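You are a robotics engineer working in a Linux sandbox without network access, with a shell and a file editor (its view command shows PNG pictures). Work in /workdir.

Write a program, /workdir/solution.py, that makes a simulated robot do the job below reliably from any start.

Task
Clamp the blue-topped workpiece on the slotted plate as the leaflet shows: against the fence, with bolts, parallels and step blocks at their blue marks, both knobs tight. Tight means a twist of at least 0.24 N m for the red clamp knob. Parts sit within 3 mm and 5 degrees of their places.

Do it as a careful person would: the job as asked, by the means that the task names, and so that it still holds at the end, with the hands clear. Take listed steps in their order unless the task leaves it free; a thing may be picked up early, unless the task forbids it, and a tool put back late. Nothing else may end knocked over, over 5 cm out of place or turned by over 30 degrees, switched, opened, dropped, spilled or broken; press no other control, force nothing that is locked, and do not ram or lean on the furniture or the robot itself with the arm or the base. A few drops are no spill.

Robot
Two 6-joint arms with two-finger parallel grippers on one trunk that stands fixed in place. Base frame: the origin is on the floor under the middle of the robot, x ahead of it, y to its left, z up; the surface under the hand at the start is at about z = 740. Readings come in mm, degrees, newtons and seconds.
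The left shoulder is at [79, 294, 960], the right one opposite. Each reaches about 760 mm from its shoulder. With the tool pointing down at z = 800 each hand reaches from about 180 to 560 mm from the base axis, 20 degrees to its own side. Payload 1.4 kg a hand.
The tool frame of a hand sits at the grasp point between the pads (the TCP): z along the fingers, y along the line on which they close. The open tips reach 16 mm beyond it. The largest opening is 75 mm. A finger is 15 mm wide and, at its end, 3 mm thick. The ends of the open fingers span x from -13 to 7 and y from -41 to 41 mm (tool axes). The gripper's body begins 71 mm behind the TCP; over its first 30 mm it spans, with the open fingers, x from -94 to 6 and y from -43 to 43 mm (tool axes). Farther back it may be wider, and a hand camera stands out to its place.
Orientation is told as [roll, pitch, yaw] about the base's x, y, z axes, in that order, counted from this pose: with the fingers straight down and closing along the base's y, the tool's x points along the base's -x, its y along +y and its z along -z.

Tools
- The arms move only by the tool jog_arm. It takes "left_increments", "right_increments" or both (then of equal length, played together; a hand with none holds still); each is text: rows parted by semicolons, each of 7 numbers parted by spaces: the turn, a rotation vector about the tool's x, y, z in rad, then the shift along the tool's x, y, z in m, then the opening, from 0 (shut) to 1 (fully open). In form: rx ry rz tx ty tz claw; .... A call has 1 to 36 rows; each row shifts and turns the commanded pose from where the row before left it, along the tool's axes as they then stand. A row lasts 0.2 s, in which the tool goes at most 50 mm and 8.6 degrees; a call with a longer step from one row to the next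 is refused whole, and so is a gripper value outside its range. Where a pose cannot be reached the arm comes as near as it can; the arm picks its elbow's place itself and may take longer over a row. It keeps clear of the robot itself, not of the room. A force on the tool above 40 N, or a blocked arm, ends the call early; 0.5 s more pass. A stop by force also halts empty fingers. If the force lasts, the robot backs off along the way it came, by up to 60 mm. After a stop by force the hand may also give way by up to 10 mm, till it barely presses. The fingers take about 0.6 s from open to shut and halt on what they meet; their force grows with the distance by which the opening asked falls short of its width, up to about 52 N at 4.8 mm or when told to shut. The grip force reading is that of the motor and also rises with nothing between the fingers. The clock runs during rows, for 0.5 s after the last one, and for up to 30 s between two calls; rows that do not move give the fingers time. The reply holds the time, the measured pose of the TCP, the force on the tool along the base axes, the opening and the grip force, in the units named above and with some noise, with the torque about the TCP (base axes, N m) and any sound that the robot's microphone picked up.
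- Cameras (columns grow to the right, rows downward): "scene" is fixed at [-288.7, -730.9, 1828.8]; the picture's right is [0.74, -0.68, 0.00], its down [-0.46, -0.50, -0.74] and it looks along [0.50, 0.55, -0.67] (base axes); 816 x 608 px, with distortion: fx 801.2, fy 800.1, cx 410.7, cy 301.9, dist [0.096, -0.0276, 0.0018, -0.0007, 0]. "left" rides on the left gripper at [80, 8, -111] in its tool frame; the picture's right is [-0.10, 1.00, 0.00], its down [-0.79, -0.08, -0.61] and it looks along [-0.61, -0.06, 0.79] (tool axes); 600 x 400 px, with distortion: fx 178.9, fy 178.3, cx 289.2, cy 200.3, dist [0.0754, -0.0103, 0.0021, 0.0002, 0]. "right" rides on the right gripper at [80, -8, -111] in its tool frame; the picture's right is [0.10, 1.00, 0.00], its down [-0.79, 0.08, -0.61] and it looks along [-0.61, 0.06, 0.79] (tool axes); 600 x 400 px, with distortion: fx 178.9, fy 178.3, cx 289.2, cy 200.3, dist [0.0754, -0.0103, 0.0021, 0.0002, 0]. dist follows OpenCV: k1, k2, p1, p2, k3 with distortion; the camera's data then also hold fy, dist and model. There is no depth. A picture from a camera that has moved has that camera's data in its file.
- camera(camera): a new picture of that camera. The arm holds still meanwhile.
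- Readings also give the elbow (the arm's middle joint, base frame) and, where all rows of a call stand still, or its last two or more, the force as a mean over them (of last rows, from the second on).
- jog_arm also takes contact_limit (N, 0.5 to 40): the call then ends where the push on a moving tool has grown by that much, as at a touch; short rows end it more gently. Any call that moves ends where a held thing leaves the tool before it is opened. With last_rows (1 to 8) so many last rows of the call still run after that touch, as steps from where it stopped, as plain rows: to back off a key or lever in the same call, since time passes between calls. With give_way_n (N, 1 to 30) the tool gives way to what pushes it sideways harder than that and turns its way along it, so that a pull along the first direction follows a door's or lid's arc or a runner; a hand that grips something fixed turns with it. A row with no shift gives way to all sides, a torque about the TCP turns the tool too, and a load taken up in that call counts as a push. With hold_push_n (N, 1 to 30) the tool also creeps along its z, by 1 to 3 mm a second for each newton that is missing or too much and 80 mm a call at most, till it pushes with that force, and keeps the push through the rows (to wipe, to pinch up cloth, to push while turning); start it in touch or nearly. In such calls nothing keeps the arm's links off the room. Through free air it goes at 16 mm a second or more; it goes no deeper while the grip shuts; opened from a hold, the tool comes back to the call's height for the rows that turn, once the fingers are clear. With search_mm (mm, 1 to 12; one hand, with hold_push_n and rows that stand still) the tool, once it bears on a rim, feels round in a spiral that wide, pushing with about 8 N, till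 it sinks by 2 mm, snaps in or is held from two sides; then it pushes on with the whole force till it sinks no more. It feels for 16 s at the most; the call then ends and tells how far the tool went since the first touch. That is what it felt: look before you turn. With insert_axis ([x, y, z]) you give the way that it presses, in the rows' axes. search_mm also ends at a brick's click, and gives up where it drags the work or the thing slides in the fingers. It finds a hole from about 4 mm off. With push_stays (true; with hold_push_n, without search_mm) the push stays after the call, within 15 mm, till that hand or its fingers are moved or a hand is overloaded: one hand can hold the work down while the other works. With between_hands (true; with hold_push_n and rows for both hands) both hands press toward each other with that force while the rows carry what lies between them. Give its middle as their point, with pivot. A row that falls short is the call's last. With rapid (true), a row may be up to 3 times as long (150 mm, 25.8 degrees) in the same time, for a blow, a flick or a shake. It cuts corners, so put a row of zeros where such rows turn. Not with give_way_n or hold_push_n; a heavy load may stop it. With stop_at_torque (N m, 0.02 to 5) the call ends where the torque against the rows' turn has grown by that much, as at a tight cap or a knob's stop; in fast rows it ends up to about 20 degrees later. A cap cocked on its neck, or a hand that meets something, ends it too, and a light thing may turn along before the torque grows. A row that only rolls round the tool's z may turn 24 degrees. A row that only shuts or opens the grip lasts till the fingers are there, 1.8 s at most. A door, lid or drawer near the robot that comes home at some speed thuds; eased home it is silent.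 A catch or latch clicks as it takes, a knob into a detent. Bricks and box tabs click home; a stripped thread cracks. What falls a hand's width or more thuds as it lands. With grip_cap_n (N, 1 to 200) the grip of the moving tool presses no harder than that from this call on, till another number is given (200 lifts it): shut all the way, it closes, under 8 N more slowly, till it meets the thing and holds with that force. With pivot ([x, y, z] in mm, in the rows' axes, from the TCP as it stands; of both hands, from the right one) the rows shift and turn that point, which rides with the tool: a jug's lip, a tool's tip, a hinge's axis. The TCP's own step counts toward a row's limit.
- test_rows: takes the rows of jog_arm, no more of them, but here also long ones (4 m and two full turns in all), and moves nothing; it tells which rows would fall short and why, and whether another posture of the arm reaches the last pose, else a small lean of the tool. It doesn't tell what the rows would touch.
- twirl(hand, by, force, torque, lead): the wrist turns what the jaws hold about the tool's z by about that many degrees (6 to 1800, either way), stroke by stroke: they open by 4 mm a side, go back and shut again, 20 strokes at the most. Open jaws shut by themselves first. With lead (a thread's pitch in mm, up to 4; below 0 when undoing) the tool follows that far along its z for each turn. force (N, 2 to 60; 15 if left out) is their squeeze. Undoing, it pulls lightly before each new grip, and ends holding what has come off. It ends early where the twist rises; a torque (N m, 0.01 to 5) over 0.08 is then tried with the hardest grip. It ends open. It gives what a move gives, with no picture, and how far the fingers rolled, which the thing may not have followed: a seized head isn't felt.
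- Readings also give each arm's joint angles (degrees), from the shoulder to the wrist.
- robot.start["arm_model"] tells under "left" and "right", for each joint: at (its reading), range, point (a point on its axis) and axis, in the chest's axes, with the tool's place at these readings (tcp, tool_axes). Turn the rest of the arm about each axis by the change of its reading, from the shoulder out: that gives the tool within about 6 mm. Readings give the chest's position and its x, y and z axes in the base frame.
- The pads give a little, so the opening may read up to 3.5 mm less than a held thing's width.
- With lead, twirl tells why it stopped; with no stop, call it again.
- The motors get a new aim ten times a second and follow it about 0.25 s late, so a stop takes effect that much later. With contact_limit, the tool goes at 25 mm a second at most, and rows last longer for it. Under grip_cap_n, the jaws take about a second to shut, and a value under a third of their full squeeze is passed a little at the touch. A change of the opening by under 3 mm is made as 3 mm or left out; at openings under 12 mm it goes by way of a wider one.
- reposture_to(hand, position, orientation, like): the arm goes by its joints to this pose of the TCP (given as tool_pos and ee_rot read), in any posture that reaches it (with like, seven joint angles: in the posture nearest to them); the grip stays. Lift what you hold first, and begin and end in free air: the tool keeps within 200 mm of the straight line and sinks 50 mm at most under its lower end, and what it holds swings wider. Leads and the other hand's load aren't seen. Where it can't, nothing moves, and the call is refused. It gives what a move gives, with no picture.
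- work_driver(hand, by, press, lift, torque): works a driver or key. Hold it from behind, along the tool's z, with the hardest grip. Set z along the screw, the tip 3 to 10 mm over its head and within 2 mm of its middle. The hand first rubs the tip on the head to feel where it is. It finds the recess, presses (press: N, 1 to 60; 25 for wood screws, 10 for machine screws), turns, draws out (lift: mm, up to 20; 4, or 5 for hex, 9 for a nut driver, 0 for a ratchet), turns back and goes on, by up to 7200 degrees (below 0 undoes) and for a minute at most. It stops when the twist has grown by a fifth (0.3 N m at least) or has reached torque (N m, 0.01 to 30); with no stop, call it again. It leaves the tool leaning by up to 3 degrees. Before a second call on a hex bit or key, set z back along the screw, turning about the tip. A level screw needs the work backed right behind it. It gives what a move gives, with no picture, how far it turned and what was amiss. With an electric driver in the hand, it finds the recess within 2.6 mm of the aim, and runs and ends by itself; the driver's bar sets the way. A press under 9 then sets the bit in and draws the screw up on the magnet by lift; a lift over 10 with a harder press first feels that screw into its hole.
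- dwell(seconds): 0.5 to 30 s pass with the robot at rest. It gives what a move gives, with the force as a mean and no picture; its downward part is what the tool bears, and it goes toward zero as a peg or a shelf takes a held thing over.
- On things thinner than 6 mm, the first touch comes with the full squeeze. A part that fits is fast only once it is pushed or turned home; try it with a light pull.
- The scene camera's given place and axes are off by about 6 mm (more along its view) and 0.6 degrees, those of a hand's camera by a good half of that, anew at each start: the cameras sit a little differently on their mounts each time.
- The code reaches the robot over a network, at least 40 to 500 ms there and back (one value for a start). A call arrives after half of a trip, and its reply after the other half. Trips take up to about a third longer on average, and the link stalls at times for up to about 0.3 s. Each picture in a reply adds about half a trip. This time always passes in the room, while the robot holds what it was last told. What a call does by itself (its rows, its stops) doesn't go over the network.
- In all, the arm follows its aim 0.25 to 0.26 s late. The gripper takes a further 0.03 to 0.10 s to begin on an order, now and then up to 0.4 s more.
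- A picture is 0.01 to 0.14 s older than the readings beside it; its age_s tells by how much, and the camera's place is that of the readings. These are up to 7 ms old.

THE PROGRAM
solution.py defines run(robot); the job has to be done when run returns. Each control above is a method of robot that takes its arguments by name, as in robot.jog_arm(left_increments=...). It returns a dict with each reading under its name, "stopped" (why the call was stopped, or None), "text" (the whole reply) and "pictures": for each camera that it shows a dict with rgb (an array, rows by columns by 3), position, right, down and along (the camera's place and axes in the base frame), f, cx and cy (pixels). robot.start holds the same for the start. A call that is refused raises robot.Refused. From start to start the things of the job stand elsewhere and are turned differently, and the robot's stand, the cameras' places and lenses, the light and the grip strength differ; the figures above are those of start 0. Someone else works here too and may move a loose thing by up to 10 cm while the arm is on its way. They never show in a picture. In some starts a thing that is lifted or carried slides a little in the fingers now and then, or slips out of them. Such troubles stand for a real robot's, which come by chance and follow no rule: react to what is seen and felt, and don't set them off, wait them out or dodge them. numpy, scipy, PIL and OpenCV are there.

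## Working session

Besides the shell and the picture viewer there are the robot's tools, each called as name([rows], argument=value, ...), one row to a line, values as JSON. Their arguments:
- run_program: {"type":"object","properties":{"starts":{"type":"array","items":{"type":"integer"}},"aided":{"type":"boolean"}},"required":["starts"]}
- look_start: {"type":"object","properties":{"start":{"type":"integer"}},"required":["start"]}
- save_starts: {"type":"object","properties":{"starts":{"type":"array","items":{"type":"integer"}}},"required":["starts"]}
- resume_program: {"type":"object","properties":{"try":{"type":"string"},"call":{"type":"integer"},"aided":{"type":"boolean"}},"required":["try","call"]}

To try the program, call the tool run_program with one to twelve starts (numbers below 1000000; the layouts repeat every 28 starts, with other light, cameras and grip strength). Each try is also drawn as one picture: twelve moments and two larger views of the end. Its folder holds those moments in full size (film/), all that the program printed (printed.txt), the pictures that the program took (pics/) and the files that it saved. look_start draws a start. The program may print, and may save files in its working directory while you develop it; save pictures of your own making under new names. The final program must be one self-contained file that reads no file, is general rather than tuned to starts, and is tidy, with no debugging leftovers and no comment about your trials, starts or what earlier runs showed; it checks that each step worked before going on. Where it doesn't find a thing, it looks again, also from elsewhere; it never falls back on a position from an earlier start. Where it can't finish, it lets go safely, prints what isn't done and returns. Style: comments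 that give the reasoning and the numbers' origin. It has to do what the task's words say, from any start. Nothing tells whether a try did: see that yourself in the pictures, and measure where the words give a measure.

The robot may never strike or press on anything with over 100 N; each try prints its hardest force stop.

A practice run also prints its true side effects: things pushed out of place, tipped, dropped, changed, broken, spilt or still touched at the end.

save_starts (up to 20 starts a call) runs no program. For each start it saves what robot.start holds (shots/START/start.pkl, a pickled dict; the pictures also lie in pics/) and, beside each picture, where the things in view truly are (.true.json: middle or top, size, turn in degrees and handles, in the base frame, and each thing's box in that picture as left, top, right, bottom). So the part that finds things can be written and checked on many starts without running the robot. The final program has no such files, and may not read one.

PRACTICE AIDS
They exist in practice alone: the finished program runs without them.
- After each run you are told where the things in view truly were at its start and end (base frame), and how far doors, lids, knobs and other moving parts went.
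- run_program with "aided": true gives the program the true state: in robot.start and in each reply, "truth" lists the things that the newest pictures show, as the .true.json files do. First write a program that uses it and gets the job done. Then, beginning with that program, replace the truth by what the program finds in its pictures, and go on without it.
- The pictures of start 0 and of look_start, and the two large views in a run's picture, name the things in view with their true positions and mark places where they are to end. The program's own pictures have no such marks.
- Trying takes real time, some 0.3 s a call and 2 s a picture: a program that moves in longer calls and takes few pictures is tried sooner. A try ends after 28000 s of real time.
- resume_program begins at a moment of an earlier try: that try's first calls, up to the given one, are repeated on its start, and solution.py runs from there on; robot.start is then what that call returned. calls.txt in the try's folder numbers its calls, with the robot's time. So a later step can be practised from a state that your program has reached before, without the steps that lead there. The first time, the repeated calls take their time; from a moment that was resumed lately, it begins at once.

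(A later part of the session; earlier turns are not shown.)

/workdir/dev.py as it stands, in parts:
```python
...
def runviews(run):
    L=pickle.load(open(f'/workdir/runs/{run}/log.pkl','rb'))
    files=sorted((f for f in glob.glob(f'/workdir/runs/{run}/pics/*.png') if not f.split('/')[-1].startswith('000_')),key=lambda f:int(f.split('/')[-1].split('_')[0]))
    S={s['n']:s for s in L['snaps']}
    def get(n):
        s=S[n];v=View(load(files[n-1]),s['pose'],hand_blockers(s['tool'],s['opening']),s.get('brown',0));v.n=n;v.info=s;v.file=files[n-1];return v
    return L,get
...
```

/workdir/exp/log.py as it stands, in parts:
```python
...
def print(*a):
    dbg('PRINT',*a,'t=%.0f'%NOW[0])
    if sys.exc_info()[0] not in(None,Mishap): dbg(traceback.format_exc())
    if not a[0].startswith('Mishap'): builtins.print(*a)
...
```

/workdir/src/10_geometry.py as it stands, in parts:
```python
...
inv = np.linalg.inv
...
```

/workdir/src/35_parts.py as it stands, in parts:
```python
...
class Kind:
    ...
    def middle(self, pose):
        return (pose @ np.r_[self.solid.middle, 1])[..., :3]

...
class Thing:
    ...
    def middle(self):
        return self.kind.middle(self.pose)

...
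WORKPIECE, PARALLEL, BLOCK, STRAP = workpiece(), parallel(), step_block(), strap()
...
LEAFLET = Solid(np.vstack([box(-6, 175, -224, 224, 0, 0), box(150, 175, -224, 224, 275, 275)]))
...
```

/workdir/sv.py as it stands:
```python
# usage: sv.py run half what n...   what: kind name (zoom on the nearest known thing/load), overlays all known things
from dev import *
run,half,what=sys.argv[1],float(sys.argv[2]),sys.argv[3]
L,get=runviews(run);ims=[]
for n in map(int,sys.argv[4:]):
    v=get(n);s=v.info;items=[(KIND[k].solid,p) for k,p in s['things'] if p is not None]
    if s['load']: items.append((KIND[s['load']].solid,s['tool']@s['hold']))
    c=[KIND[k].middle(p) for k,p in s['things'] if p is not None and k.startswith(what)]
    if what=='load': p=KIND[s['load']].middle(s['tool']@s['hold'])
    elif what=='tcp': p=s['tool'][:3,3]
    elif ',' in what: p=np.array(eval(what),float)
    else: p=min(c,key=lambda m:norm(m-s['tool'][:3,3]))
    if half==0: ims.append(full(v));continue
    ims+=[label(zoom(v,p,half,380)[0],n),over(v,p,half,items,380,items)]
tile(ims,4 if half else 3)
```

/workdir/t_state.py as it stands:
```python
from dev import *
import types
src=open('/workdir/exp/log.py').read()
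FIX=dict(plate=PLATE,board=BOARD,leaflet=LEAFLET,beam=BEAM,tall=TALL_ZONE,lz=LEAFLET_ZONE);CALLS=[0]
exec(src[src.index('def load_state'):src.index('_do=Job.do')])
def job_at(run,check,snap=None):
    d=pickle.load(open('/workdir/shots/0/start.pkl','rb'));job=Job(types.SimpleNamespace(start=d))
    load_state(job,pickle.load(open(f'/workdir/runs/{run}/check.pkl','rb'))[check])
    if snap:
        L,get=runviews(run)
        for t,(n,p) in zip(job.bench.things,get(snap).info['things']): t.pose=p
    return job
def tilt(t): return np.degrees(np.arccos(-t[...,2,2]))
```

```bash
cd /workdir && export OMP_NUM_THREADS=1 && cat src/80_planner.py; python sv.py 050_start215 150 " 300,222,-8" 181 183 184 185 189 190 192 193
```

```text
# ---------------------------------------------------------------- planning grasps

def on_finger(points, margin):
    """Which points (tool frame) lie within the finger's outline, seen along the closing axis."""
    x, z = points[..., X], points[..., Z]
    back = np.interp(z, [-72, -12, 8, FINGER_TIP], [-88, -29.5, -11, FINGER_END])
    return (z < FINGER_TIP + margin) & (x < FINGER_FRONT + margin) & (x > back - margin)


@functools.cache
class Grasps:
    """The ways to hold a kind of part: tool poses in the part's frame, widths and costs."""

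    CELL = 1.5
    PAD = (points := grid(np.arange(-30, 7, CELL), [0], np.arange(15.25, -8, -CELL)))[on_finger(points, 0)]

    def __init__(self, kind):
        found = [self.sample(kind, pinch, angle)
                 for pinch in kind.pinches for angle in np.arange(0, 360, 7.5)]
        self.tools, self.widths, self.costs = (np.concatenate(column) for column in zip(*found))

    def sample(self, kind, pinch, angle):
        """The grasps of a pair of faces whose fingers point one way."""
        corners = np.vstack([box(x0, x1, 0, 0, z0, z1) for x0, x1, z0, z1 in pinch.faces])
        local = apply(turn(Y, -angle), corners)
        low, size = local.min(0), np.ptp(local, axis=0)
        depths = np.unique(np.minimum([6, 9, 13, 18, 26, 36, 48, size[Z] - 1.2], size[Z] + 3))
        side = np.clip(size[X] / 2 - 5, 0, 21)
        aside = low[X] + size[X] / 2 + np.linspace(-side, side, 2 * round(side / 7) + 1)
        tools = np.array([turn(Y, angle) @ shift(x, 0, low[Z] + depth - FINGER_TIP) @ flip
                          for x in aside for depth in depths for flip in turns(2)])
        pad = apply(tools, self.PAD)
        x, z = pad[..., X, None], pad[..., Z, None]
        x0, x1, z0, z1 = pinch.faces.T
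        touch = ((x > x0) & (x < x1) & (z > z0) & (z < z1)).any(-1)
        area = touch.sum(1) * self.CELL ** 2 + 1e-6
        centre = (touch[..., None] * pad).sum(1) * self.CELL ** 2 / area[:, None]
        skin = apply(inv(pinch.frame), kind.skin)
        lever = norm((centre - skin.mean(0))[:, ::2], axis=1)
        # The part must stay out of the palm, and its wider places away from the fingers.
        held = apply(inv(tools), skin)
        wider = abs(skin[:, Y]) > pinch.width / 2 + 0.3
        fits = (held[..., Z].min(1) > -52) & ~on_finger(held[:, wider], 1.5).any(1) & (area > 20)
        costs = 50 / np.minimum(area, 160) + lever / 18 + pinch.width ** 2 / 9000
        tools = pinch.frame @ tools
        if kind.faces is not None:
            sight = unit((tools @ CAMERA_MOUNT[1])[:, :3, 3] - kind.solid.middle)
            costs += 1.5 * ramp((sight @ kind.faces.T).max(1), 0.4, 0.2)
        return tools[fits], np.full(fits.sum(), pinch.width), costs[fits]


class Stop:
    """Somewhere a part is taken from or brought to, with what each grasp costs there.

    `poses` are equally good poses of the part. From each it must also be able to make the
    `moves` (motions in the world frame). Tilting the fingers by `tilt` degrees costs one unit.
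    With `closing`, they have to close along that world axis.
    """

    SPARE = 3.5  # mm between a pad and the part as the fingers come and go

    def __init__(self, rig, kind, poses, relief, moves=(), tilt=40, toll=0, closing=None):
        self.rig, self.kind, self.poses, self.relief = rig, kind, poses, relief
        self.grasps = Grasps(kind)
        self.moves = [np.eye(4), *moves]
        tools = poses[:, None] @ self.grasps.tools
        # With a level closing axis the fingers can come and go straight down and up.
        sound = (tools[..., Z, Z] < -0.36) & (abs(tools[..., Z, Y]) < 0.3)
        if closing is not None:
            sound &= abs(tools[..., closing, Y]) > 0.9
        sound[sound] = (tools[sound][:, Z] @ HAND_OUTLINE.T).min(1) > TABLE
        tools = tools[sound]
        lean = np.degrees(np.arccos(-tools[:, Z, Z].clip(-1, 1)))
        # Near the trunk, the beam may stand between the hand's camera and the part.
        to_base = inv(rig.bench.fixtures[BEAM])
        eyes = (to_base @ raised(tools, 20) @ CAMERA_MOUNT[1])[:, :3, 3]
        toll = toll + 2 * BEAM.hides(eyes, kind.middle(to_base @ poses[0]))
        self.costs = np.full((2,) + sound.shape, np.inf)
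        for costs, arm in zip(self.costs, rig.arms):
            q = arm.joints(np.array([*self.moves, shift(z=35)])[:, None] @ tools)
            costs[sound] = (comfort(q).max(0) + 1.5 * stretch(q[0]) + arm.distrust(q[0])
                            + (lean / tilt) ** 2 + toll)
        self.checked = ~np.isfinite(self.costs).any(0)

    def check(self, grasps):
        """Add the cost of tight room to these grasps; that is too slow to do for all."""
        i, j = np.nonzero(~self.checked[:, grasps])
        j = grasps[j]
        self.checked[i, j] = True
        tools = self.poses[i] @ self.grasps.tools[j]
        opening = np.minimum(self.grasps.widths[j] + 2 * self.SPARE, MAX_OPENING)
        room = np.min([self.relief.hand_room(move @ tools, opening, 0.7) for move in self.moves], 0)
        tips = FINGER_SKIN[::12] + opening[:, None, None] * [0, 0.5, 0]
        litter = self.rig.bench.in_litter(apply(tools, np.hstack([tips, tips * [1, -1, 1]])))
        self.costs[:, i, j] += np.where(room < 0, np.inf, 2.5 / (room.clip(0) + 1) + litter / 4)

    def pose_for(self, arm, grasp):
        return self.poses[self.costs[arm, :, grasp].argmin()]


class Move:
    """The first move on the cheapest way from `origin` to `target`, by way of other stops if
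    that pays. Room is checked only along the way that looks best, until that way stands."""

    def __init__(self, origin, target, others=()):
        stops, grasps, self.kind = [target, *others, origin], origin.grasps, origin.kind
        unchecked = True
        while unchecked:
            unchecked = False
            visit = np.array([stop.costs.min(1).ravel() for stop in stops])
            # The cost from each stop to the target; four moves bring any part upright and there.
            onward = np.r_[0, np.full(len(others) + 1, np.inf)]
            for _ in range(4):
                arrive = (visit + onward[:, None])[:-1]
                leave = visit + np.tile(grasps.costs, 2) + arrive.min(0)
                onward[1:] = leave[1:].min(1)
            self.cost, here = onward[-1], len(stops) - 1
            if np.isinf(self.cost):
                return
            while here:
                best = np.argsort(leave[here])[:120]
                there, (arm, grasp) = arrive[:, best[0]].argmin(), divmod(best[0], len(grasps.costs))
                if stops[here] is origin:
                    self.arm, self.target = origin.rig.arms[arm], stops[there]
                    self.width, self.hold = grasps.widths[grasp], inv(grasps.tools[grasp])
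                    self.start, self.end = origin.pose_for(arm, grasp), self.target.pose_for(arm, grasp)
                for stop in (stops[here], stops[there]):
                    if not stop.checked[:, grasp].all():
                        unchecked = True
                        stop.check(np.unique(best[np.isfinite(leave[here, best])] % len(grasps.costs)))
                here = there

    def feasible(self):
        if np.isinf(self.cost):
            raise Mishap(f"neither arm has a way to take a {self.kind.name} as it is needed")
        return self


def table_spots(rig, kind, point, but=()):
    """Free spots of the table: three where both arms reach best, and one near a point."""
    spots, room = rig.bench.free_spots(kind, but)
    far = np.max([norm((spots - arm.shoulder)[:, :2], axis=1) for arm in rig.arms], 0)
    cramped = ramp(spots[:, X] - rig.arms[0].shoulder[X], 230, 170)  # the wrist would meet the trunk
    chosen = []
    for distance in (far, far, far, norm(spots - point, axis=1)):
        cost = distance / 60 - np.minimum(room, 70) / 15 + 2.5 * cramped
        cost += sum(10 * (norm(spots - spot, axis=1) < 70) for spot in chosen)
        chosen.append(spots[cost.argmin()])
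    return chosen


def table_stops(rig, thing, relief):
    kind, stops = thing.kind, []
    spots = table_spots(rig, kind, thing.middle, [thing])
    # An upright part is left so; any other may have to be turned over step by step. Near the
    # table the hand can swing through hardly 90 degrees, so a lean may have to do.
    upright = (thing.pose @ kind.symmetry)[:, Z, Z].max() > 0.9
    for rest in kind.rests[:1] if upright else kind.rests + kind.leans:
        alike = ((rest @ kind.symmetry @ inv(rest))[:, Z, Z] > 0.99).sum()
        stops += [Stop(rig, kind, shift(*spot) @ turn(Z, heading) @ rest @ kind.symmetry, relief,
                       toll=kind.middle(rest)[Z] / 40 + kind.levelled(rest)[1] / 20)
                  for spot in spots for heading in np.arange(0, 360 / alike, 30)]
    return stops


def plan(rig, thing, target):
    """The next move of a thing towards the target: straight there, or to a spot on the table."""
    kind, relief = thing.kind, target.relief
    origin = Stop(rig, kind, thing.pose @ kind.symmetry, relief)
    move = Move(origin, target)
    if move.cost < 6:
        return move
    others = table_stops(rig, thing, relief)
    move = Move(origin, target, others)
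    # At the very edge of reach it is taken askew, and swings into line as the fingers close.
    for skew in (12, 24, 36):
        if np.isfinite(move.cost) and stretch(move.arm.joints(move.start @ inv(move.hold))) < 0.6:
            break
        turned = about(thing.middle, turn(Z, [skew, -skew])) @ thing.pose
        origin = Stop(rig, kind, (turned[:, None] @ kind.symmetry).reshape(-1, 4, 4), relief, toll=skew / 12)
        move = min(move, Move(origin, target, others), key=lambda move: move.cost)
    return move.feasible()
```

View /workdir/tmp/t.png

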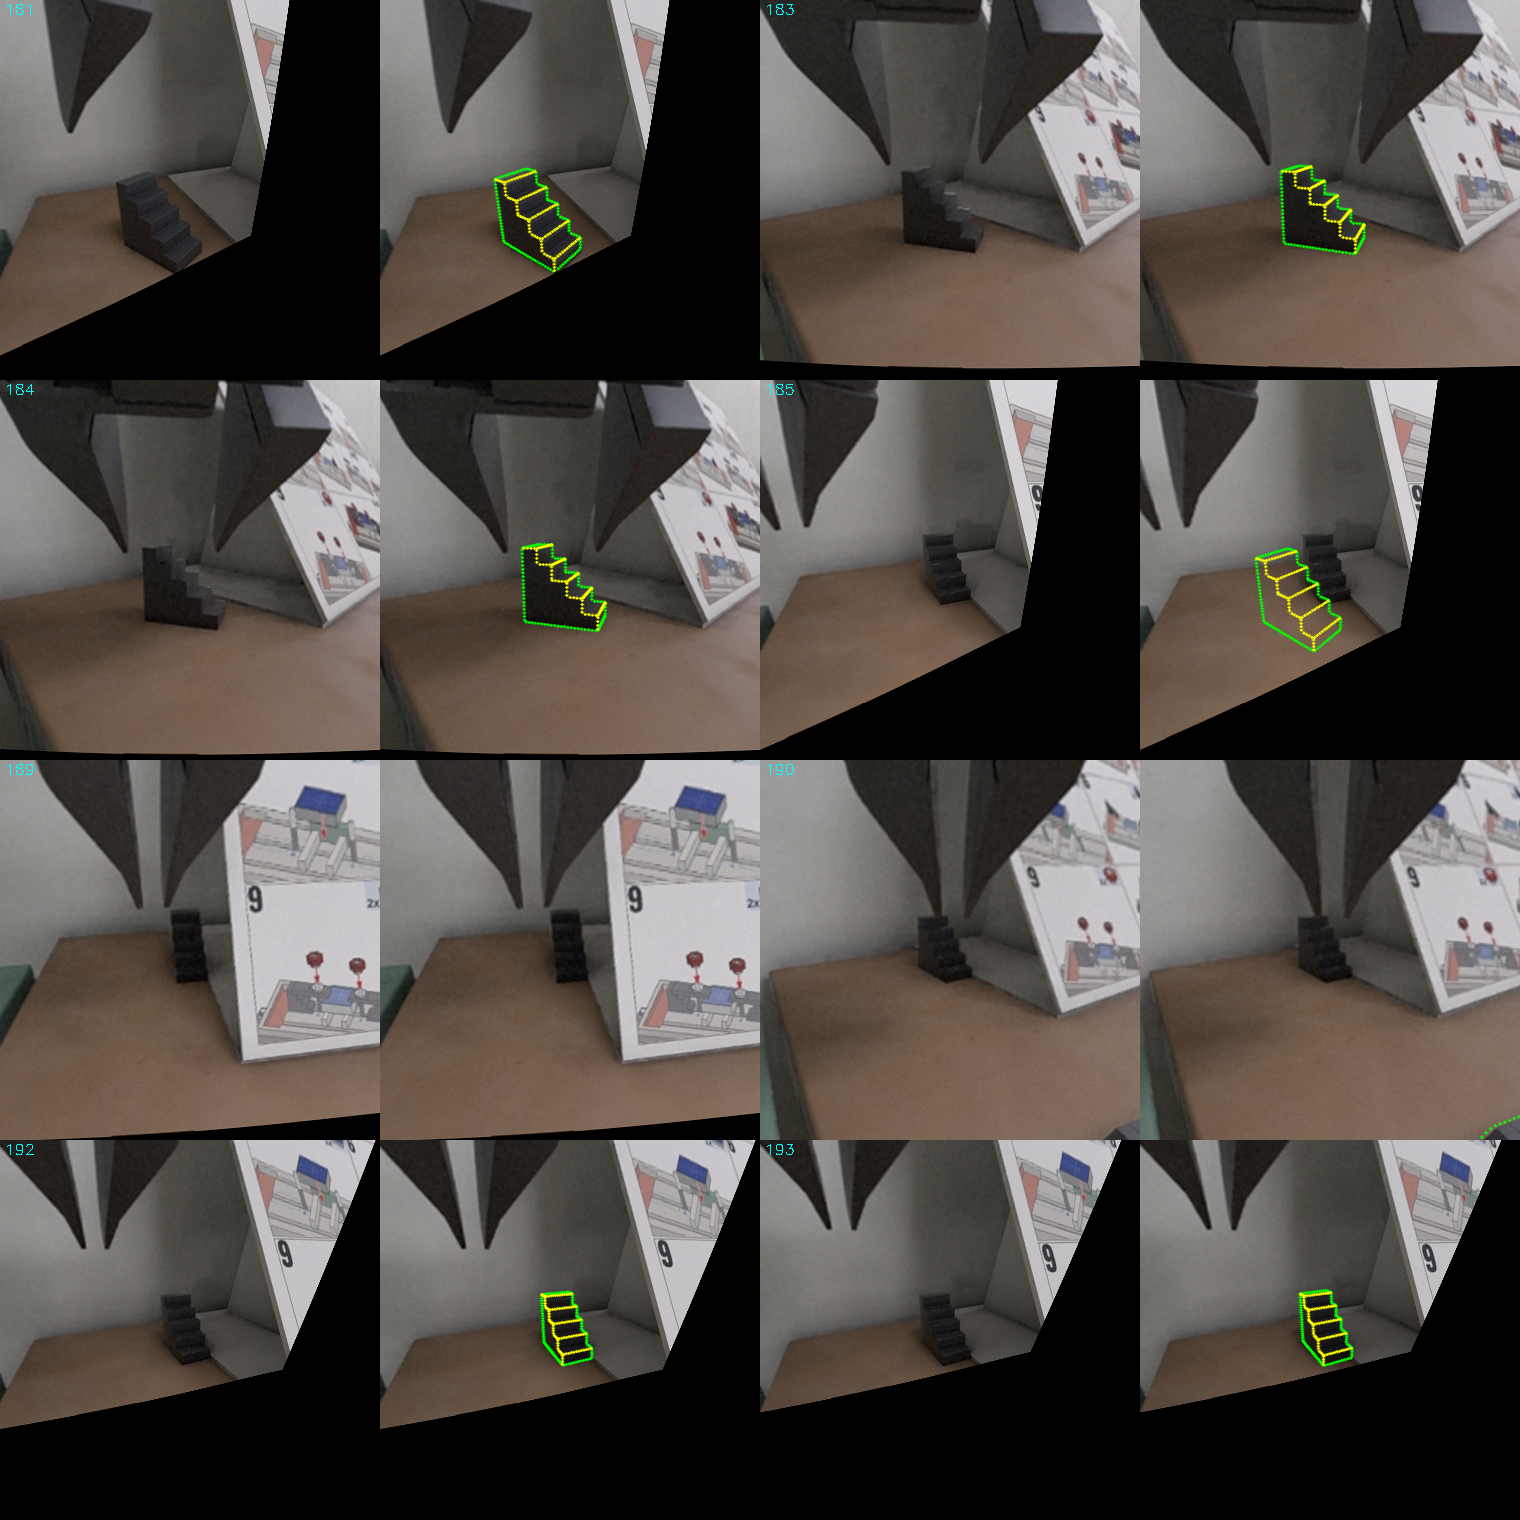

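```bash
cd /workdir && export OMP_NUM_THREADS=1 && awk '/STEP step block 1/{f=1} f' runs/050_start215/dbg.txt | cut -c1-220 | sed -n 1,32p; cat ql.py; python ql.py 050_start215 1285 1304; python - <<'E'
from t_state import *
job=job_at('050_start215','step block1',184)
L,get=runviews('050_start215')
t=[t for t in job.bench.things if t.kind is BLOCK and t.middle[0]>200][0]
print(t.pose, get(184).info['tool'], inv(t.pose)@get(184).info['tool'])
print(job.bench.fixtures[LEAFLET])
E
grep -h "pick step block" runs/04*/dbg.txt runs/05*/dbg.txt runs/03[59]*/dbg.txt | awk '{print $8, ($10>45?"flat":"steep")}' | sort | uniq -c
```

```text
STEP step block 1
    snap 181 l t=1272 plate n=0 s=0.00 UNLOCKED
    snap 182 l t=1276 plate n=0 s=0.00 UNLOCKED
   sightings step block [181, 182] 0.74+0.56 [268. 256.  -8.] | 0.71+0.23 [274. 259. -27.]
   sightings strap [181, 182] 0.57+0.28 [277. 260. -28.] | 0.48+0.29 [256. 256. -21.] | 0.32+0.15 [266. 268.   9.]
  inspect step block (267.3 256.0 -30.0 yaw 29.2 tilt 0.0) err [ 0.3 -0.   0.5] yaw -1 cpu 141
 pick step block left cost 10.1 w 27 tilt 53 q [ -3.  74.  46.  16.  57. -28.] hold [ 18.  -9.  33. -96. -96.  47.] to (0.0 78.2 0.0 yaw 90.0 tilt 0.0)
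     grip 49.3 -> 49.6
    snap 183 l t=1288 plate n=0 s=0.00 UNLOCKED
     sight c=0.44 s=0.65 n=107
   track step block (267.7 255.6 -30.1 yaw 29.6 tilt 0.0) moved [ 0.2 -0.5 -0.1  0.  -0.   0.4] err [ 0.7 -0.4  0.4] yaw -0
    snap 184 l t=1290 plate n=0 s=0.00 UNLOCKED
     sight c=0.43 s=0.67 n=107
   track step block (267.9 255.5 -30.0 yaw 29.3 tilt 0.0) moved [ 0.1 -0.2  0.1  0.  -0.  -0.3] err [ 0.8 -0.5  0.5] yaw -1
     settle 4 [ 0.03 -0.11  2.19 -0.11 -0.33 -0.15] ()
     settle 2 [ 0.16  0.57 -0.47  0.26  0.07  0.18] ()
     grip 0.0 -> 0.0
PRINT Mishap: the fingers missed a step block. t=1302
     grip 10.0 -> 10.0
    snap 185 l t=1310 plate n=0 s=0.00 UNLOCKED
    snap 186 l t=1314 plate n=0 s=0.00 UNLOCKED
   sightings step block [185, 186] 0.40+0.41 [314. 221. -21.] | 0.46+0.19 [290. 223.  -3.] | 0.43+0.22 [306. 223.  -6.] | -0.21+0.01 [268. 254.  -8.]
  inspect step block None  cpu 144
    snap 187 l t=1318 plate n=0 s=0.00 UNLOCKED
    snap 188 l t=1322 plate n=0 s=0.00 UNLOCKED
   sightings step block [187, 188] 0.43+0.38 [319. 220. -25.] | 0.42+0.22 [307. 223.  -6.] | 0.53+0.09 [280. 224. -17.] | -0.17+0.03 [267. 257. -10.]
  inspect step block None  cpu 145
    snap 189 l t=1326 plate n=0 s=0.00 UNLOCKED
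    snap 190 l t=1330 plate n=0 s=0.00 UNLOCKED
    snap 191 l t=1337 plate n=0 s=0.00 UNLOCKED
   sightings step block [189, 190, 191] 0.44+0.65 [309. 222.  -7.] | 0.44+0.38 [313. 221. -24.] | 0.34+0.14 [300. 235. -15.] | 0.25+0.13 [115. 219.  -8.]
    snap 192 l t=1345 plate n=0 s=0.00 UNLOCKED
# ql.py run t0 t1 : fingertip position (approx, by the nearest snap's calibration), joint lag, force, torque
from dev import *
L=pickle.load(open(f'/workdir/runs/{sys.argv[1]}/log.pkl','rb'));Q=L['q']
T=[float(l.split()[1]) for l in open(f'/workdir/runs/{sys.argv[1]}/calls.txt')]
for r in Q[(Q[:,0]>=float(sys.argv[2]))&(Q[:,0]<=float(sys.argv[3]))]:
    side=int(r[1]);s=min((s for s in L['snaps'] if (s['name']=='left')==(side>0)),key=lambda s:abs(s['q']-r[8:14]).max()+abs(T[min(s['call'],len(T))-1]-r[0])/50)
    m=Calibration(side);m.state[:6]=untwist(s['base']@m.ROUGH_PLATE);m.state[6:12]=backward(inv(s['base'])@s['tool'],side)-s['q']-m.error(s['q'],0,m.state*np.r_[np.ones(6),np.zeros(6),np.ones(21)])
    t=m.tool(r[8:14]);c=m.tool(r[2:8])
    print('%.0f'%r[0],'tip',(t@[0,0,16,1])[:3].round(1),'lag',(r[2:8]-r[8:14]).round(1),'F',r[14:17].round(0),'T',r[17:20],'w %.1f f %.0f'%tuple(r[20:22]))
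1287 tip [270.5 263.9  38.8] lag [-0.1  2.3 -1.5  0.7 -0.5 -0.2] F [ 0. -0.  3.] T [0.04 0.08 0.07] w 49.6 f 0
1290 tip [271.5 263.3  16.4] lag [-0.2  0.7 -0.3 -0.2 -0.4  0.4] F [-11.  -1.   2.] T [ 0.09 -0.06  0.06] w 49.6 f 0
1292 tip [272.9 264.5  22. ] lag [-0.2 -1.9  0.9 -0.6  0.1 -0. ] F [-7. -1. -2.] T [-0.02 -0.05 -0.02] w 49.6 f 0
1293 tip [274.3 264.7  27.2] lag [-0.2 -1.4  0.8 -0.1  0.1 -0.2] F [ 9. -0. -2.] T [-0.04  0.02  0.01] w 49.6 f 0
1294 tip [269.3 265.7  18.5] lag [-0.1  1.1 -0.4  0.4  0.2 -0.3] F [ 1. -0.  2.] T [-0.04  0.09  0.04] w 49.6 f 0
1296 tip [270.8 264.6  19.1] lag [-0.1  1.1 -0.6  0.3 -0.4 -0.2] F [ 3. -0.  1.] T [0.01 0.08 0.06] w 49.6 f 0
1298 tip [268.7 265.3  -5.6] lag [-0.1  1.3 -0.7  0.  -0.6 -0.2] F [ 4. -0.  1.] T [0.04 0.11 0.04] w 49.6 f 0
1299 tip [268.8 264.5  -8.8] lag [-0.1  0.9 -0.5 -0.2 -0.4 -0.2] F [-5. -1.  0.] T [0.04 0.02 0.1 ] w 49.6 f 0
1300 tip [270.9 264.   -4.3] lag [-0.1 -1.4 -0.  -0.5 -0.2 -0.2] F [-3.  1. -3.] T [-0.02 -0.03  0.04] w 49.6 f 0
1302 tip [274.2 265.7   4. ] lag [-0.  -0.8  0.2 -0.4 -0.4 -0.2] F [-3. -1. -2.] T [ 0.01 -0.05  0.04] w 0.0 f 32
1304 tip [274.3 265.6   4.4] lag [-0.  -0.8  0.3 -0.5 -0.3 -0.2] F [-3. -0. -0.] T [ 0.03 -0.01  0.03] w 10.0 f 0
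[[  0.87  -0.49  -0.   267.7 ]
 [  0.49   0.87  -0.   255.63]
 [  0.     0.     1.   -30.12]
 [  0.     0.     0.     1.  ]] [[ -0.49   0.6    0.63 261.42]
 [  0.37   0.8   -0.47 270.75]
 [ -0.79   0.    -0.61  26.37]
 [  0.     0.     0.     1.  ]] [[-0.25  0.91  0.32  2.02]
 [ 0.56  0.4  -0.72 16.26]
 [-0.79 -0.   -0.61 56.49]
 [ 0.    0.    0.    1.  ]]
[[  1.     0.02   0.   201.  ]
 [ -0.02   1.     0.    -6.  ]
 [  0.     0.     1.   -30.  ]
 [  0.     0.     0.     1.  ]]
      6 18 flat
     20 18 steep
      8 25 flat
    148 25 steep
     38 27 flat
     78 27 steep
```

```bash
cd /workdir && export OMP_NUM_THREADS=1 && for r in runs/0[345]*; do n=${r##*start}; l=$((n%28)); [ -f $r/dbg.txt ] && grep -A14 -E "pick step block .* (cost (9|[1-9][0-9])\.)" $r/dbg.txt | grep -E "pick|grip 0|PRINT" | head -4| sed "s|^|${r#runs/} L$l |" | cut -c1-190; done | head -120
```

```text
039_start60 L4  pick step block left cost 10.6 w 25 tilt 60 q [-18.  75.  45.  19.  38. -39.] hold [  26.    0.   27.   -0. -120.   -0.] to (135.0 137.5 -7.5 yaw 180.0 tilt 90.0)
039_start60 L4      grip 0.0 -> 24.0
039_start60 L4 PRINT Mishap: the left arm was stopped (stopped in row 6 (left hand): the held thing left the tool; the commanded pose is now the measured one). t=1985
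039_start60 L4      grip 0.0 -> 0.0
039_start65 L9  pick step block left cost 11.5 w 27 tilt 60 q [-12.  81.  34.  10.  48. -25.] hold [ 19.  -9.  34. -91. -91.  52.] to (0.0 78.2 0.0 yaw 90.0 tilt 0.0)
039_start65 L9 PRINT Mishap: the left arm was stopped (stopped in row 12 (left hand): the force on the tool passed its limit at 40 N (the readings are from after the stop); the commanded pos
039_start65 L9  pick step block left cost 13.4 w 27 tilt 60 q [-12.  81.  35.  10.  48. -25.] hold [ 19.  -9.  34. -91. -91.  52.] to (0.0 78.2 0.0 yaw 90.0 tilt 0.0)
039_start65 L9  pick step block left cost 16.1 w 27 tilt 60 q [-12.  82.  33.  11.  48. -25.] hold [ 19.  -9.  34. -91. -91.  52.] to (0.0 78.2 0.0 yaw 90.0 tilt 0.0)
039_start68 L12  pick step block right cost 9.1 w 18 tilt 38 q [ 30.  73.  38.  35. 104.  15.] hold [  19.  -13.   43. -106. -106.   36.] to (-125.0 -10.0 -30.0 yaw 90.0 tilt 0.0)
039_start68 L12      grip 0.0 -> 17.5
039_start72 L16  pick step block left cost 12.9 w 25 tilt 60 q [ 12.  74.  45.  23.  40. -44.] hold [ 27.   0.  45. 156.   0. -90.] to (-125.0 -60.0 -30.0 yaw 120.0 tilt 0.0)
039_start72 L16      grip 0.0 -> 24.6
039_start81 L25  pick step block right cost 10.4 w 27 tilt 30 q [ 24.  67.  52.  35. 103.  28.] hold [-25.   9.  27. -91.  91. -52.] to (-113.7 79.5 -17.5 yaw -30.0 tilt 90.0)
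039_start81 L25      grip 0.0 -> 26.6
041_start103 L19  pick step block left cost 10.9 w 27 tilt 60 q [ -7.  79.  39.  17.  42. -36.] hold [ 19.  -9.  34. -91. -91.  52.] to (0.0 78.2 0.0 yaw 90.0 tilt 0.0)
041_start103 L19      grip 0.0 -> 26.5
041_start109 L25  pick step block right cost 9.5 w 18 tilt 60 q [ 11.  73.  50.  14.  40. -39.] hold [ 32.  14.  27.  91. -91. -52.] to (0.0 -78.2 0.0 yaw -90.0 tilt 0.0)
041_start109 L25      grip 0.0 -> 17.5
041_start88 L4  pick step block left cost 9.5 w 25 tilt 52 q [-14.  64.  69.  -3.  61. -18.] hold [   4.    0.   30.   -0. -128.   -0.] to (-125.0 -80.0 -30.0 yaw -90.0 tilt 0.0)
041_start88 L4      grip 0.0 -> 24.6
041_start93 L9  pick step block left cost 11.1 w 27 tilt 60 q [-12.  80.  37.   9.  49. -25.] hold [ 19.  -9.  34. -91. -91.  52.] to (0.0 78.2 0.0 yaw 90.0 tilt 0.0)
041_start93 L9      grip 0.0 -> 0.0
041_start93 L9 PRINT Mishap: the fingers missed a step block. t=1070
041_start93 L9  pick step block left cost 9.0 w 18 tilt 60 q [ -9.  71.  55.  -6.  60. -14.] hold [ 27. -13.  36. -91. -91.  52.] to (0.0 78.2 0.0 yaw 90.0 tilt 0.0)
042_start121 L9  pick step block left cost 11.6 w 27 tilt 60 q [-12.  82.  34.  10.  48. -24.] hold [ 19.  -9.  34. -91. -91.  52.] to (0.0 78.2 0.0 yaw 90.0 tilt 0.0)
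042_start121 L9 PRINT Mishap: the left arm was stopped (stopped in row 7 (left hand): the force on the tool passed its limit at 40 N (the readings are from after the stop); the commanded pos
042_start121 L9  pick step block left cost 14.4 w 27 tilt 60 q [-12.  83.  31.  12.  48. -25.] hold [ 19.  -9.  34. -91. -91.  52.] to (0.0 78.2 0.0 yaw 90.0 tilt 0.0)
042_start121 L9 PRINT Mishap: a step block is not where it was expected. t=899
042_start131 L19  pick step block left cost 10.9 w 27 tilt 60 q [ -7.  79.  39.  18.  42. -37.] hold [ 19.  -9.  34. -91. -91.  52.] to (0.0 78.2 0.0 yaw 90.0 tilt 0.0)
042_start131 L19      grip 0.0 -> 26.4
042_start93 L9  pick step block left cost 11.1 w 27 tilt 60 q [-12.  80.  37.   9.  48. -25.] hold [ 19.  -9.  34. -91. -91.  52.] to (0.0 78.2 0.0 yaw 90.0 tilt 0.0)
042_start93 L9      grip 0.0 -> 17.1
042_start93 L9 PRINT Mishap: the fingers missed a step block. t=1141
042_start93 L9  pick step block left cost 12.8 w 27 tilt 60 q [-12.  77.  43.   4.  50. -23.] hold [ 19.  -9.  34. -91. -91.  52.] to (0.0 78.2 0.0 yaw 90.0 tilt 0.0)
042_start96 L12  pick step block right cost 9.0 w 18 tilt 37 q [ 30.  72.  39.  34. 104.  15.] hold [  19.  -13.   43. -106. -106.   36.] to (-125.0 -10.0 -30.0 yaw 90.0 tilt 0.0)
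042_start96 L12      grip 0.0 -> 17.6
044_start121 L9  pick step block left cost 10.2 w 18 tilt 60 q [-10.  73.  52.  -5.  59. -14.] hold [ 27. -13.  36. -91. -91.  52.] to (0.0 78.2 0.0 yaw 90.0 tilt 0.0)
044_start121 L9      grip 0.0 -> 17.6
046_start149 L9  pick step block left cost 10.7 w 18 tilt 60 q [-11.  75.  46.  -1.  59. -15.] hold [ 27. -13.  36. -91. -91.  52.] to (0.0 78.2 0.0 yaw 90.0 tilt 0.0)
046_start149 L9      grip 0.0 -> 17.5
046_start159 L19  pick step block left cost 10.1 w 27 tilt 52 q [ -3.  74.  46.  16.  57. -28.] hold [ 18.  -9.  33. -96. -96.  47.] to (0.0 78.2 0.0 yaw 90.0 tilt 0.0)
046_start159 L19      grip 0.0 -> 0.0
046_start159 L19 PRINT Mishap: the fingers missed a step block. t=864
046_start159 L19  pick step block left cost 9.3 w 18 tilt 60 q [  5.  66.  67. -13.  91.   1.] hold [ 27. -13.  36. -91. -91.  52.] to (0.0 78.2 0.0 yaw 90.0 tilt 0.0)
048_start172 L4  pick step block left cost 9.0 w 25 tilt 53 q [-14.  65.  69.  -3.  62. -17.] hold [   4.    0.   26.   -0. -128.   -0.] to (-125.0 -80.0 -30.0 yaw -90.0 tilt 0.0)
048_start172 L4      grip 0.0 -> 24.8
048_start177 L9  pick step block left cost 10.2 w 18 tilt 60 q [-11.  73.  52.  -4.  59. -15.] hold [ 27. -13.  36. -91. -91.  52.] to (0.0 78.2 0.0 yaw 90.0 tilt 0.0)
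048_start177 L9      grip 0.0 -> 17.5
048_start180 L12  pick step block right cost 9.1 w 18 tilt 37 q [29. 68. 47. 28. 96.  4.] hold [  19.  -13.   43. -106. -106.   36.] to (-125.0 -10.0 -30.0 yaw 90.0 tilt 0.0)
048_start180 L12      grip 0.0 -> 17.4
048_start184 L16  pick step block left cost 9.6 w 27 tilt 60 q [ -5.  71.  57.   0.  55. -24.] hold [ 25.  -9.  27. -91. -91.  52.] to (0.0 78.2 0.0 yaw 90.0 tilt 0.0)
048_start184 L16      grip 0.0 -> 26.5
050_start215 L19  pick step block left cost 10.1 w 27 tilt 53 q [ -3.  74.  46.  16.  57. -28.] hold [ 18.  -9.  33. -96. -96.  47.] to (0.0 78.2 0.0 yaw 90.0 tilt 0.0)
050_start215 L19      grip 0.0 -> 0.0
050_start215 L19 PRINT Mishap: the fingers missed a step block. t=1302
```

```bash
cd /workdir && cat src/50_arm.py
```

```text
# ---------------------------------------------------------------- where a hand truly is

def gravity_load(q):
    """Rough torques (N m) that the arm's weight puts on shoulder, elbow and wrist."""
    upper, lower, hand = np.moveaxis(np.radians(np.cumsum(q[..., 1:4], -1)), -1, 0)
    wrist = 1.8 * np.sin(hand)
    elbow = wrist + 5.4 * np.sin(lower - 0.24)
    return np.stack([elbow + 9.3 * np.sin(upper), elbow, wrist], -1)


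def friction(q):
    """By how many degrees each joint trails its command; most of all the loaded shoulder."""
    return np.array([0.2, 0.35 + 0.045 * abs(gravity_load(q)[0]), 0.4, 0.28, 0.43, 0.37])


class Calibration:
    """Kalman filter for the difference between an arm's readings and its true pose.

    Every picture that shows the plate or the fingers refines it. What the model leaves
    unexplained goes into a local term, which fades as the joints move on.
    """

    BASE, OFFSET, CAMERA = slice(0, 6), slice(6, 12), slice(12, 18)
    SAG, LASH, LOCAL = slice(18, 21), slice(21, 27), slice(27, 33)
    LOCAL_SPREAD = np.array([0.07, 0.07, 0.07, 0.12, 0.12, 0.12])
    FLOOR = np.diag([0.1, 0.1, 0.1, 0.03, 0.03, 0.03]) ** 2  # no picture is trusted beyond this
    ROUGH_PLATE = shift(430, 0, 740 - TABLE)

    def __init__(self, side):
        self.side = side
        self.state = np.zeros(33)
        self.state[self.SAG] = 0.05, 0.02, 0.25
        self.state[self.LASH] = -0.12, 0, 0, 0, -0.05, 0
        self.covariance = np.diag(np.r_[
            200, 200, 10, 0.3, 0.3, 3,
            0.3, 1.5, 1.5, 3, 3, 3,
            2, 2, 4.5, 0.3, 0.3, 0.3,
            0.03, 0.05, 0.15,
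            0.08, 0.02, 0.02, 0.03, 0.05, 0.05,
            self.LOCAL_SPREAD] ** 2)

    def base(self, state=None):
        return twist((self.state if state is None else state)[self.BASE]) @ inv(self.ROUGH_PLATE)

    def mount(self, state=None):
        state = self.state if state is None else state
        return CAMERA_MOUNT[self.side] @ twist(state[self.CAMERA])

    def error(self, q, play, state):
        sag = np.zeros(np.shape(q))
        sag[..., 1:4] = state[self.SAG] * gravity_load(q)
        return state[self.OFFSET] + state[self.LOCAL] + state[self.LASH] * play + sag

    def tool(self, q, play=0, state=None):
        state = self.state if state is None else state
        return self.base(state) @ forward(q + self.error(q, play, state), self.side)

    def joints(self, tool, play=0):
        """The readings at which the tool truly is at the given pose or poses."""
        true = backward(inv(self.base()) @ tool, self.side)
        return true - self.error(true - self.error(true, play, self.state), play, self.state)

    def fade(self, travel):
        keep = np.ones(len(self.state))
        keep[self.LOCAL] = np.exp(-travel / 80)
        self.state *= keep
        self.covariance *= np.outer(keep, keep)
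        fresh = (1 - keep[self.LOCAL] ** 2) * self.LOCAL_SPREAD ** 2
        self.covariance[self.LOCAL, self.LOCAL] += np.diag(fresh)

    def doubt(self, predict):
        """One-sigma twists of a predicted pose, as the columns of a matrix."""
        slope = jacobian(predict, self.state)
        return np.linalg.cholesky(slope @ self.covariance @ slope.T + self.FLOOR)

    def absorb(self, predict, pose, information):
        """Take in a measured pose; `predict` gives that pose for any state."""
        noise = inv(information + 1e-4 * np.eye(6)) + self.FLOOR
        state = self.state
        for _ in range(3):
            slope = jacobian(predict, state)
            gain = self.covariance @ slope.T @ inv(slope @ self.covariance @ slope.T + noise)
            miss = untwist(inv(predict(state)) @ pose) + slope @ (state - self.state)
            state = self.state + gain @ miss
        self.state = state
        self.covariance = self.covariance - gain @ slope @ self.covariance
        self.covariance = (self.covariance + self.covariance.T) / 2


# ---------------------------------------------------------------- driving an arm

class Mishap(Exception):
    """A step did not go as planned; the message tells how."""


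class Arm:
    """Drives one arm in joint space, making up for the friction in its joints.

    A joint stays put until its command leads by its `friction`, and then moves in jerks of a
    few tenths of a degree. So moves add that lead, and `settle` trims what is left.
    """

    FROM_REST = np.array([0.9, 1.1, 0.9, 0.8, 0.75, 0.7])  # the share of it that a trim needs
    JERK = 0.1
    MOST_BIAS = np.array([1, 2, 2, 3, 3, 1.5])  # a step block held far out bends a joint so far
    # The elbow is no use for trimming: near full reach it turns far for little effect.
    SUBSETS = grid([0, 1], [0, 1], [0], [0, 1], [0, 1], [0, 1])[1:].astype(bool)
    SHOULDER_LIFT = 1  # the joint that moves a hand most nearly up and down

    def __init__(self, robot, name):
        self.robot, self.name = robot, name
        self.side = 1 if name == "left" else -1
        self.model = Calibration(self.side)
        self.q, self.play = None, np.zeros(6)
        self.read(robot.start)
        self.command = self.q.copy()
        self.lead = np.zeros(6)  # from -1 to 1: which way each joint's friction is taken up
        self.bias = np.zeros(6)  # what the command needs besides, mostly for weight
        self.claw = min(self.opening / MAX_OPENING, 1.0)
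        self.load, self.hold = None, None  # the thing in the fingers and its pose there
        self.width = 0.0  # its width; the pads give, so the opening reads less
        self.brown = np.zeros(3)  # the table's colour in this hand's camera
        self.failures = []  # the joint angles at which something has gone wrong
        self.gaps = np.zeros((0, 10))  # equations for the gap between readings and camera places

    def read(self, reply):
        self.reply = reply
        self.opening = reply[self.name + "_grip_width"]
        # The joint angles are rounded to 0.1 degrees; the tool's pose tells them more finely.
        q = np.delete(reply[self.name + "_joint angles"], 2)
        pose = shift(*reply[self.name + "_tool_pos"])
        pose[:3, :3] = Rotation.from_euler("xyz", reply[self.name + "_ee_rot"], True).as_matrix()
        self.note(q, pose @ FINGERS_DOWN, 30)

    def note(self, q, pose, trust):
        """Take new joint angles, drawn towards a pose of the tool; the more, the less `trust`."""
        weight = np.array([10, 10, 10, 18, 18, 18])
        slope = jacobian(lambda x: forward(x, self.side), q) * weight[:, None]
        miss = untwist(inv(forward(q, self.side)) @ pose) * weight
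        q = q + np.linalg.solve(slope.T @ slope + trust ** 2 * np.eye(6), slope.T @ miss)
        if self.q is not None:
            self.model.fade(abs(q - self.q).sum())
            self.play = (self.play + (q - self.q) / 0.15).clip(-1, 1)
        self.q = q

    def fail(self, message):
        """A mishap that the present posture may be to blame for."""
        self.failures.append(self.q)
        return Mishap(message)

    def distrust(self, q):
        """A cost for postures like those that have failed before."""
        return sum(2.5 * np.exp(-(abs(np.nan_to_num(q) - bad).max(-1) / 15) ** 2) for bad in self.failures)

    @property
    def tool(self):
        return self.model.tool(self.q, self.play)

    @property
    def shoulder(self):
        return apply(self.model.base(), SHOULDER[None] * [1, self.side, 1])[0]

    def joints(self, tool):
        return self.model.joints(tool, self.play)

    def steps(self, path):
        poses = forward(np.array(path), self.side)
        return untwist(inv(poses[:-1]) @ poses[1:])

    def send(self, commands):
        """Play rows of joint commands."""
        path = [self.command]
        for command, step in zip(commands, self.steps([self.command, *commands])):
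            # A row may go 50 mm and 8.6 degrees.
            parts = int(max(norm(step[:3]) / 46, norm(step[3:]) / 8)) + 1
            path += list(np.linspace(path[-1], command, parts + 1)[1:])
        for first in range(1, len(path), 36):
            chunk = path[first:first + 36]
            steps = self.steps([self.command, *chunk])
            rows = [[*np.radians(step[3:]), *step[:3] / 1000, self.claw] for step in steps]
            text = "; ".join(" ".join(f"{number:.8f}" for number in row) for row in rows)
            try:
                self.read(self.robot.jog_arm(**{self.name + "_increments": text}))
            except self.robot.Refused as refusal:
                raise Mishap(f"a move of the {self.name} arm was refused") from refusal
            self.command = np.array(chunk[-1])
            if self.reply["stopped"] or "out of reach" in self.reply["text"]:
                raise self.halt(f"the {self.name} arm was stopped ({self.reply['stopped'] or 'out of reach'})")

    def synchronise(self):
        """Tell the robot its commanded pose outright; as a sum of rows it creeps by millimetres."""
        pose = forward(self.command, self.side)
        angles = Rotation.from_matrix((pose @ FINGERS_DOWN)[:3, :3]).as_euler("xyz", True)
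        with contextlib.suppress(self.robot.Refused):
            self.read(self.robot.reposture_to(
                hand=self.name, position=pose[:3, 3].tolist(), orientation=angles.tolist(),
                like=np.insert(self.command, 2, 0).tolist()))

    def halt(self, message):
        """After a move that ended early, start afresh from where the arm is."""
        self.command, self.lead, self.bias = self.q.copy(), np.zeros(6), np.zeros(6)
        self.synchronise()
        return self.fail(message)

    def rows(self, waypoints, step):
        """Joint commands through the waypoints, at most `step` mm or step / 5 degrees a row."""
        path = [self.q]
        for goal in waypoints:
            start = path[-1]
            moves = self.steps(np.linspace(start, goal, 9))
            size = max(norm(moves[:, :3], axis=1).max(), 5 * norm(moves[:, 3:], axis=1).max())
            path += list(np.linspace(start, goal, int(8 * size / step) + 2)[1:])
        commands = []
        for before, after in zip(path, path[1:]):
            self.lead = (self.lead + (after - before) / 0.15).clip(-1, 1)
            commands.append(after + self.bias + self.lead * friction(after))
        return commands

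    def follow(self, waypoints, step=30, free=True):
        """Go through joint waypoints. Moves in free air also teach the bias."""
        commands = self.rows(waypoints, step)
        self.send(commands + commands[-1:])
        if free:
            if norm(self.steps([self.q, waypoints[-1]]) * [1, 1, 1, 5, 5, 5]) > 40:
                raise self.halt(f"the {self.name} arm fell short of its aim")
            self.bias = (self.bias + 0.7 * (waypoints[-1] - self.q)).clip(-self.MOST_BIAS, self.MOST_BIAS)

    def line(self, goal, step=12, free=True):
        """Go straight to a tool pose."""
        start = self.tool
        move = untwist(inv(start) @ goal)
        shares = np.linspace(0, 1, int(norm(move * [1, 1, 1, 3, 3, 3]) / 12) + 2)[1:]
        path = self.joints(np.array([start @ twist(move * share) for share in shares]))
        if joint_room(path).min() < 0:
            raise Mishap(f"a pose is out of the {self.name} arm's reach")
        self.follow(path, step, free)

    def miss(self, goal, point):
        """Shift of a point of the tool, and turn, that would bring the tool to `goal`."""
        now = self.tool
        turned = untwist(goal @ inv(now))[3:]
        return np.r_[apply(goal, point[None])[0] - apply(now, point[None])[0], turned]

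    def slope(self, point, q):
        """Shift of a point of the tool, and turn, for a degree of each joint; in the columns."""
        axes = np.kron(np.eye(2), self.model.tool(q)[:3, :3])
        return axes @ jacobian(lambda x: self.model.tool(x) @ shift(*point), q)

    def settle(self, goal, slack, point, on_arc=False):
        """Trim the joints until a point of the tool is within `slack` (a twist) of the goal.

        Each joint that is moved adds a jerk's worth of scatter, so the fewest and gentlest
        joints that can take up the error are used, and the slack grows from trim to trim. With
        `on_arc`, the sideways error is counted from the arc that `sink` will follow. Returns
        whether the tool was there already.
        """
        slope, across = self.slope(point, self.q), np.eye(6)
        if on_arc:
            across[:, Z] = -slope[:, self.SHOULDER_LIFT] / slope[Z, self.SHOULDER_LIFT]
        across /= np.array(slack)[:, None]
        slope = across @ slope
        for trims in range(10):
            miss = across @ self.miss(goal, point)
            options = []
            for used in self.SUBSETS:
                change = np.zeros(6)
                few = slope[:, used]
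                change[used] = np.linalg.solve(few.T @ few + np.eye(used.sum()), few.T @ miss)
                scatter = (few ** 2).sum() * self.JERK ** 2
                options.append((((miss - slope @ change) ** 2).sum() + scatter, change))
            left, change = min(options, key=lambda option: option[0])
            if abs(miss).max() < 1 + 0.07 * trims or left > 0.85 * miss @ miss:
                return trims == 0
            change = change.clip(-2, 2).round(3)
            lead = np.where(change == 0, self.lead, np.sign(change))
            aim = self.command + 0.85 * change + (lead - self.lead) * self.FROM_REST * friction(self.q)
            self.lead = lead
            self.send([aim, aim])
            if (abs(aim - self.q - self.bias) > friction(self.q) + 1.5).any():
                self.relax()  # something holds the hand back; trims would only wind the arm up
                break
        return False

    def relax(self):
        """Stop pressing, so that the hand does not spring when it comes free."""
        self.lead = np.zeros(6)
        self.send([self.q + self.bias])

    def up_the_arc(self, tool, point, height):
        """The pose from which `sink` lowers a point of the tool by `height`, to the pose `tool`."""
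        q = self.joints(tool)
        q[self.SHOULDER_LIFT] += height / self.slope(point, q)[Z, self.SHOULDER_LIFT]
        return self.model.tool(q, self.play)

    def sink(self, point, distance, spare):
        """Lower a point of the tool by `distance` at least, aiming `spare` further; or raise it.

        Only one joint turns. The way is a little aslant, but the other joints, eased of their
        lead, stay stuck, so no jerk leads off it. If it ends short, some more lead tells a touch
        from a stuck joint.
        """
        def height():
            return self.tool[Z] @ np.r_[point, 1]

        joint, way, level = self.SHOULDER_LIFT, np.sign(distance + spare), height() - distance
        per_mm = -1 / self.slope(point, self.q)[Z, joint]
        aim = self.command - self.lead * self.FROM_REST * friction(self.q)
        aim[joint] = (self.q + self.bias + way * friction(self.q))[joint] + per_mm * (distance + spare)
        self.lead = way * np.eye(6)[joint]
        self.send([*np.linspace(self.command, aim, int(abs(distance + spare) / 2) + 3)[1:], aim])
        for _ in range(2):
            if way * (height() - level) > 0:
                self.send([self.command + 0.3 * self.lead] * 2)

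    def grip(self, opening):
        """Set the fingers' opening and give them time to get there."""
        self.claw = float(np.clip(opening / MAX_OPENING, 0, 1))
        self.send([self.command] * 2)

    def picture(self):
        """A new picture. It comes without readings, but its camera's place tells whether the arm
        has crept on since the last."""
        picture = self.robot.camera(camera=self.name)["pictures"][self.name]
        pose = shift(*picture["position"])
        axes = np.c_[picture["right"], picture["down"], picture["along"]]
        pose[:3, :3] = Rotation.from_matrix(axes).as_matrix()
        tool = forward(self.q, self.side)
        gap = untwist(inv(tool) @ pose @ inv(CAMERA_MOUNT[self.side]))
        # Up to 4 mm of the gap are steady, partly in the tool's axes and partly in the base's.
        terms = np.c_[np.eye(6), np.r_[tool[:3, :3].T, np.zeros((3, 3))]]
        self.gaps = np.r_[self.gaps, np.c_[terms, gap]]
        steady = terms @ np.linalg.lstsq(self.gaps[:, :-1], self.gaps[:, -1], rcond=None)[0]
        self.note(self.q, tool @ twist(gap - steady), 2)
        return picture
```

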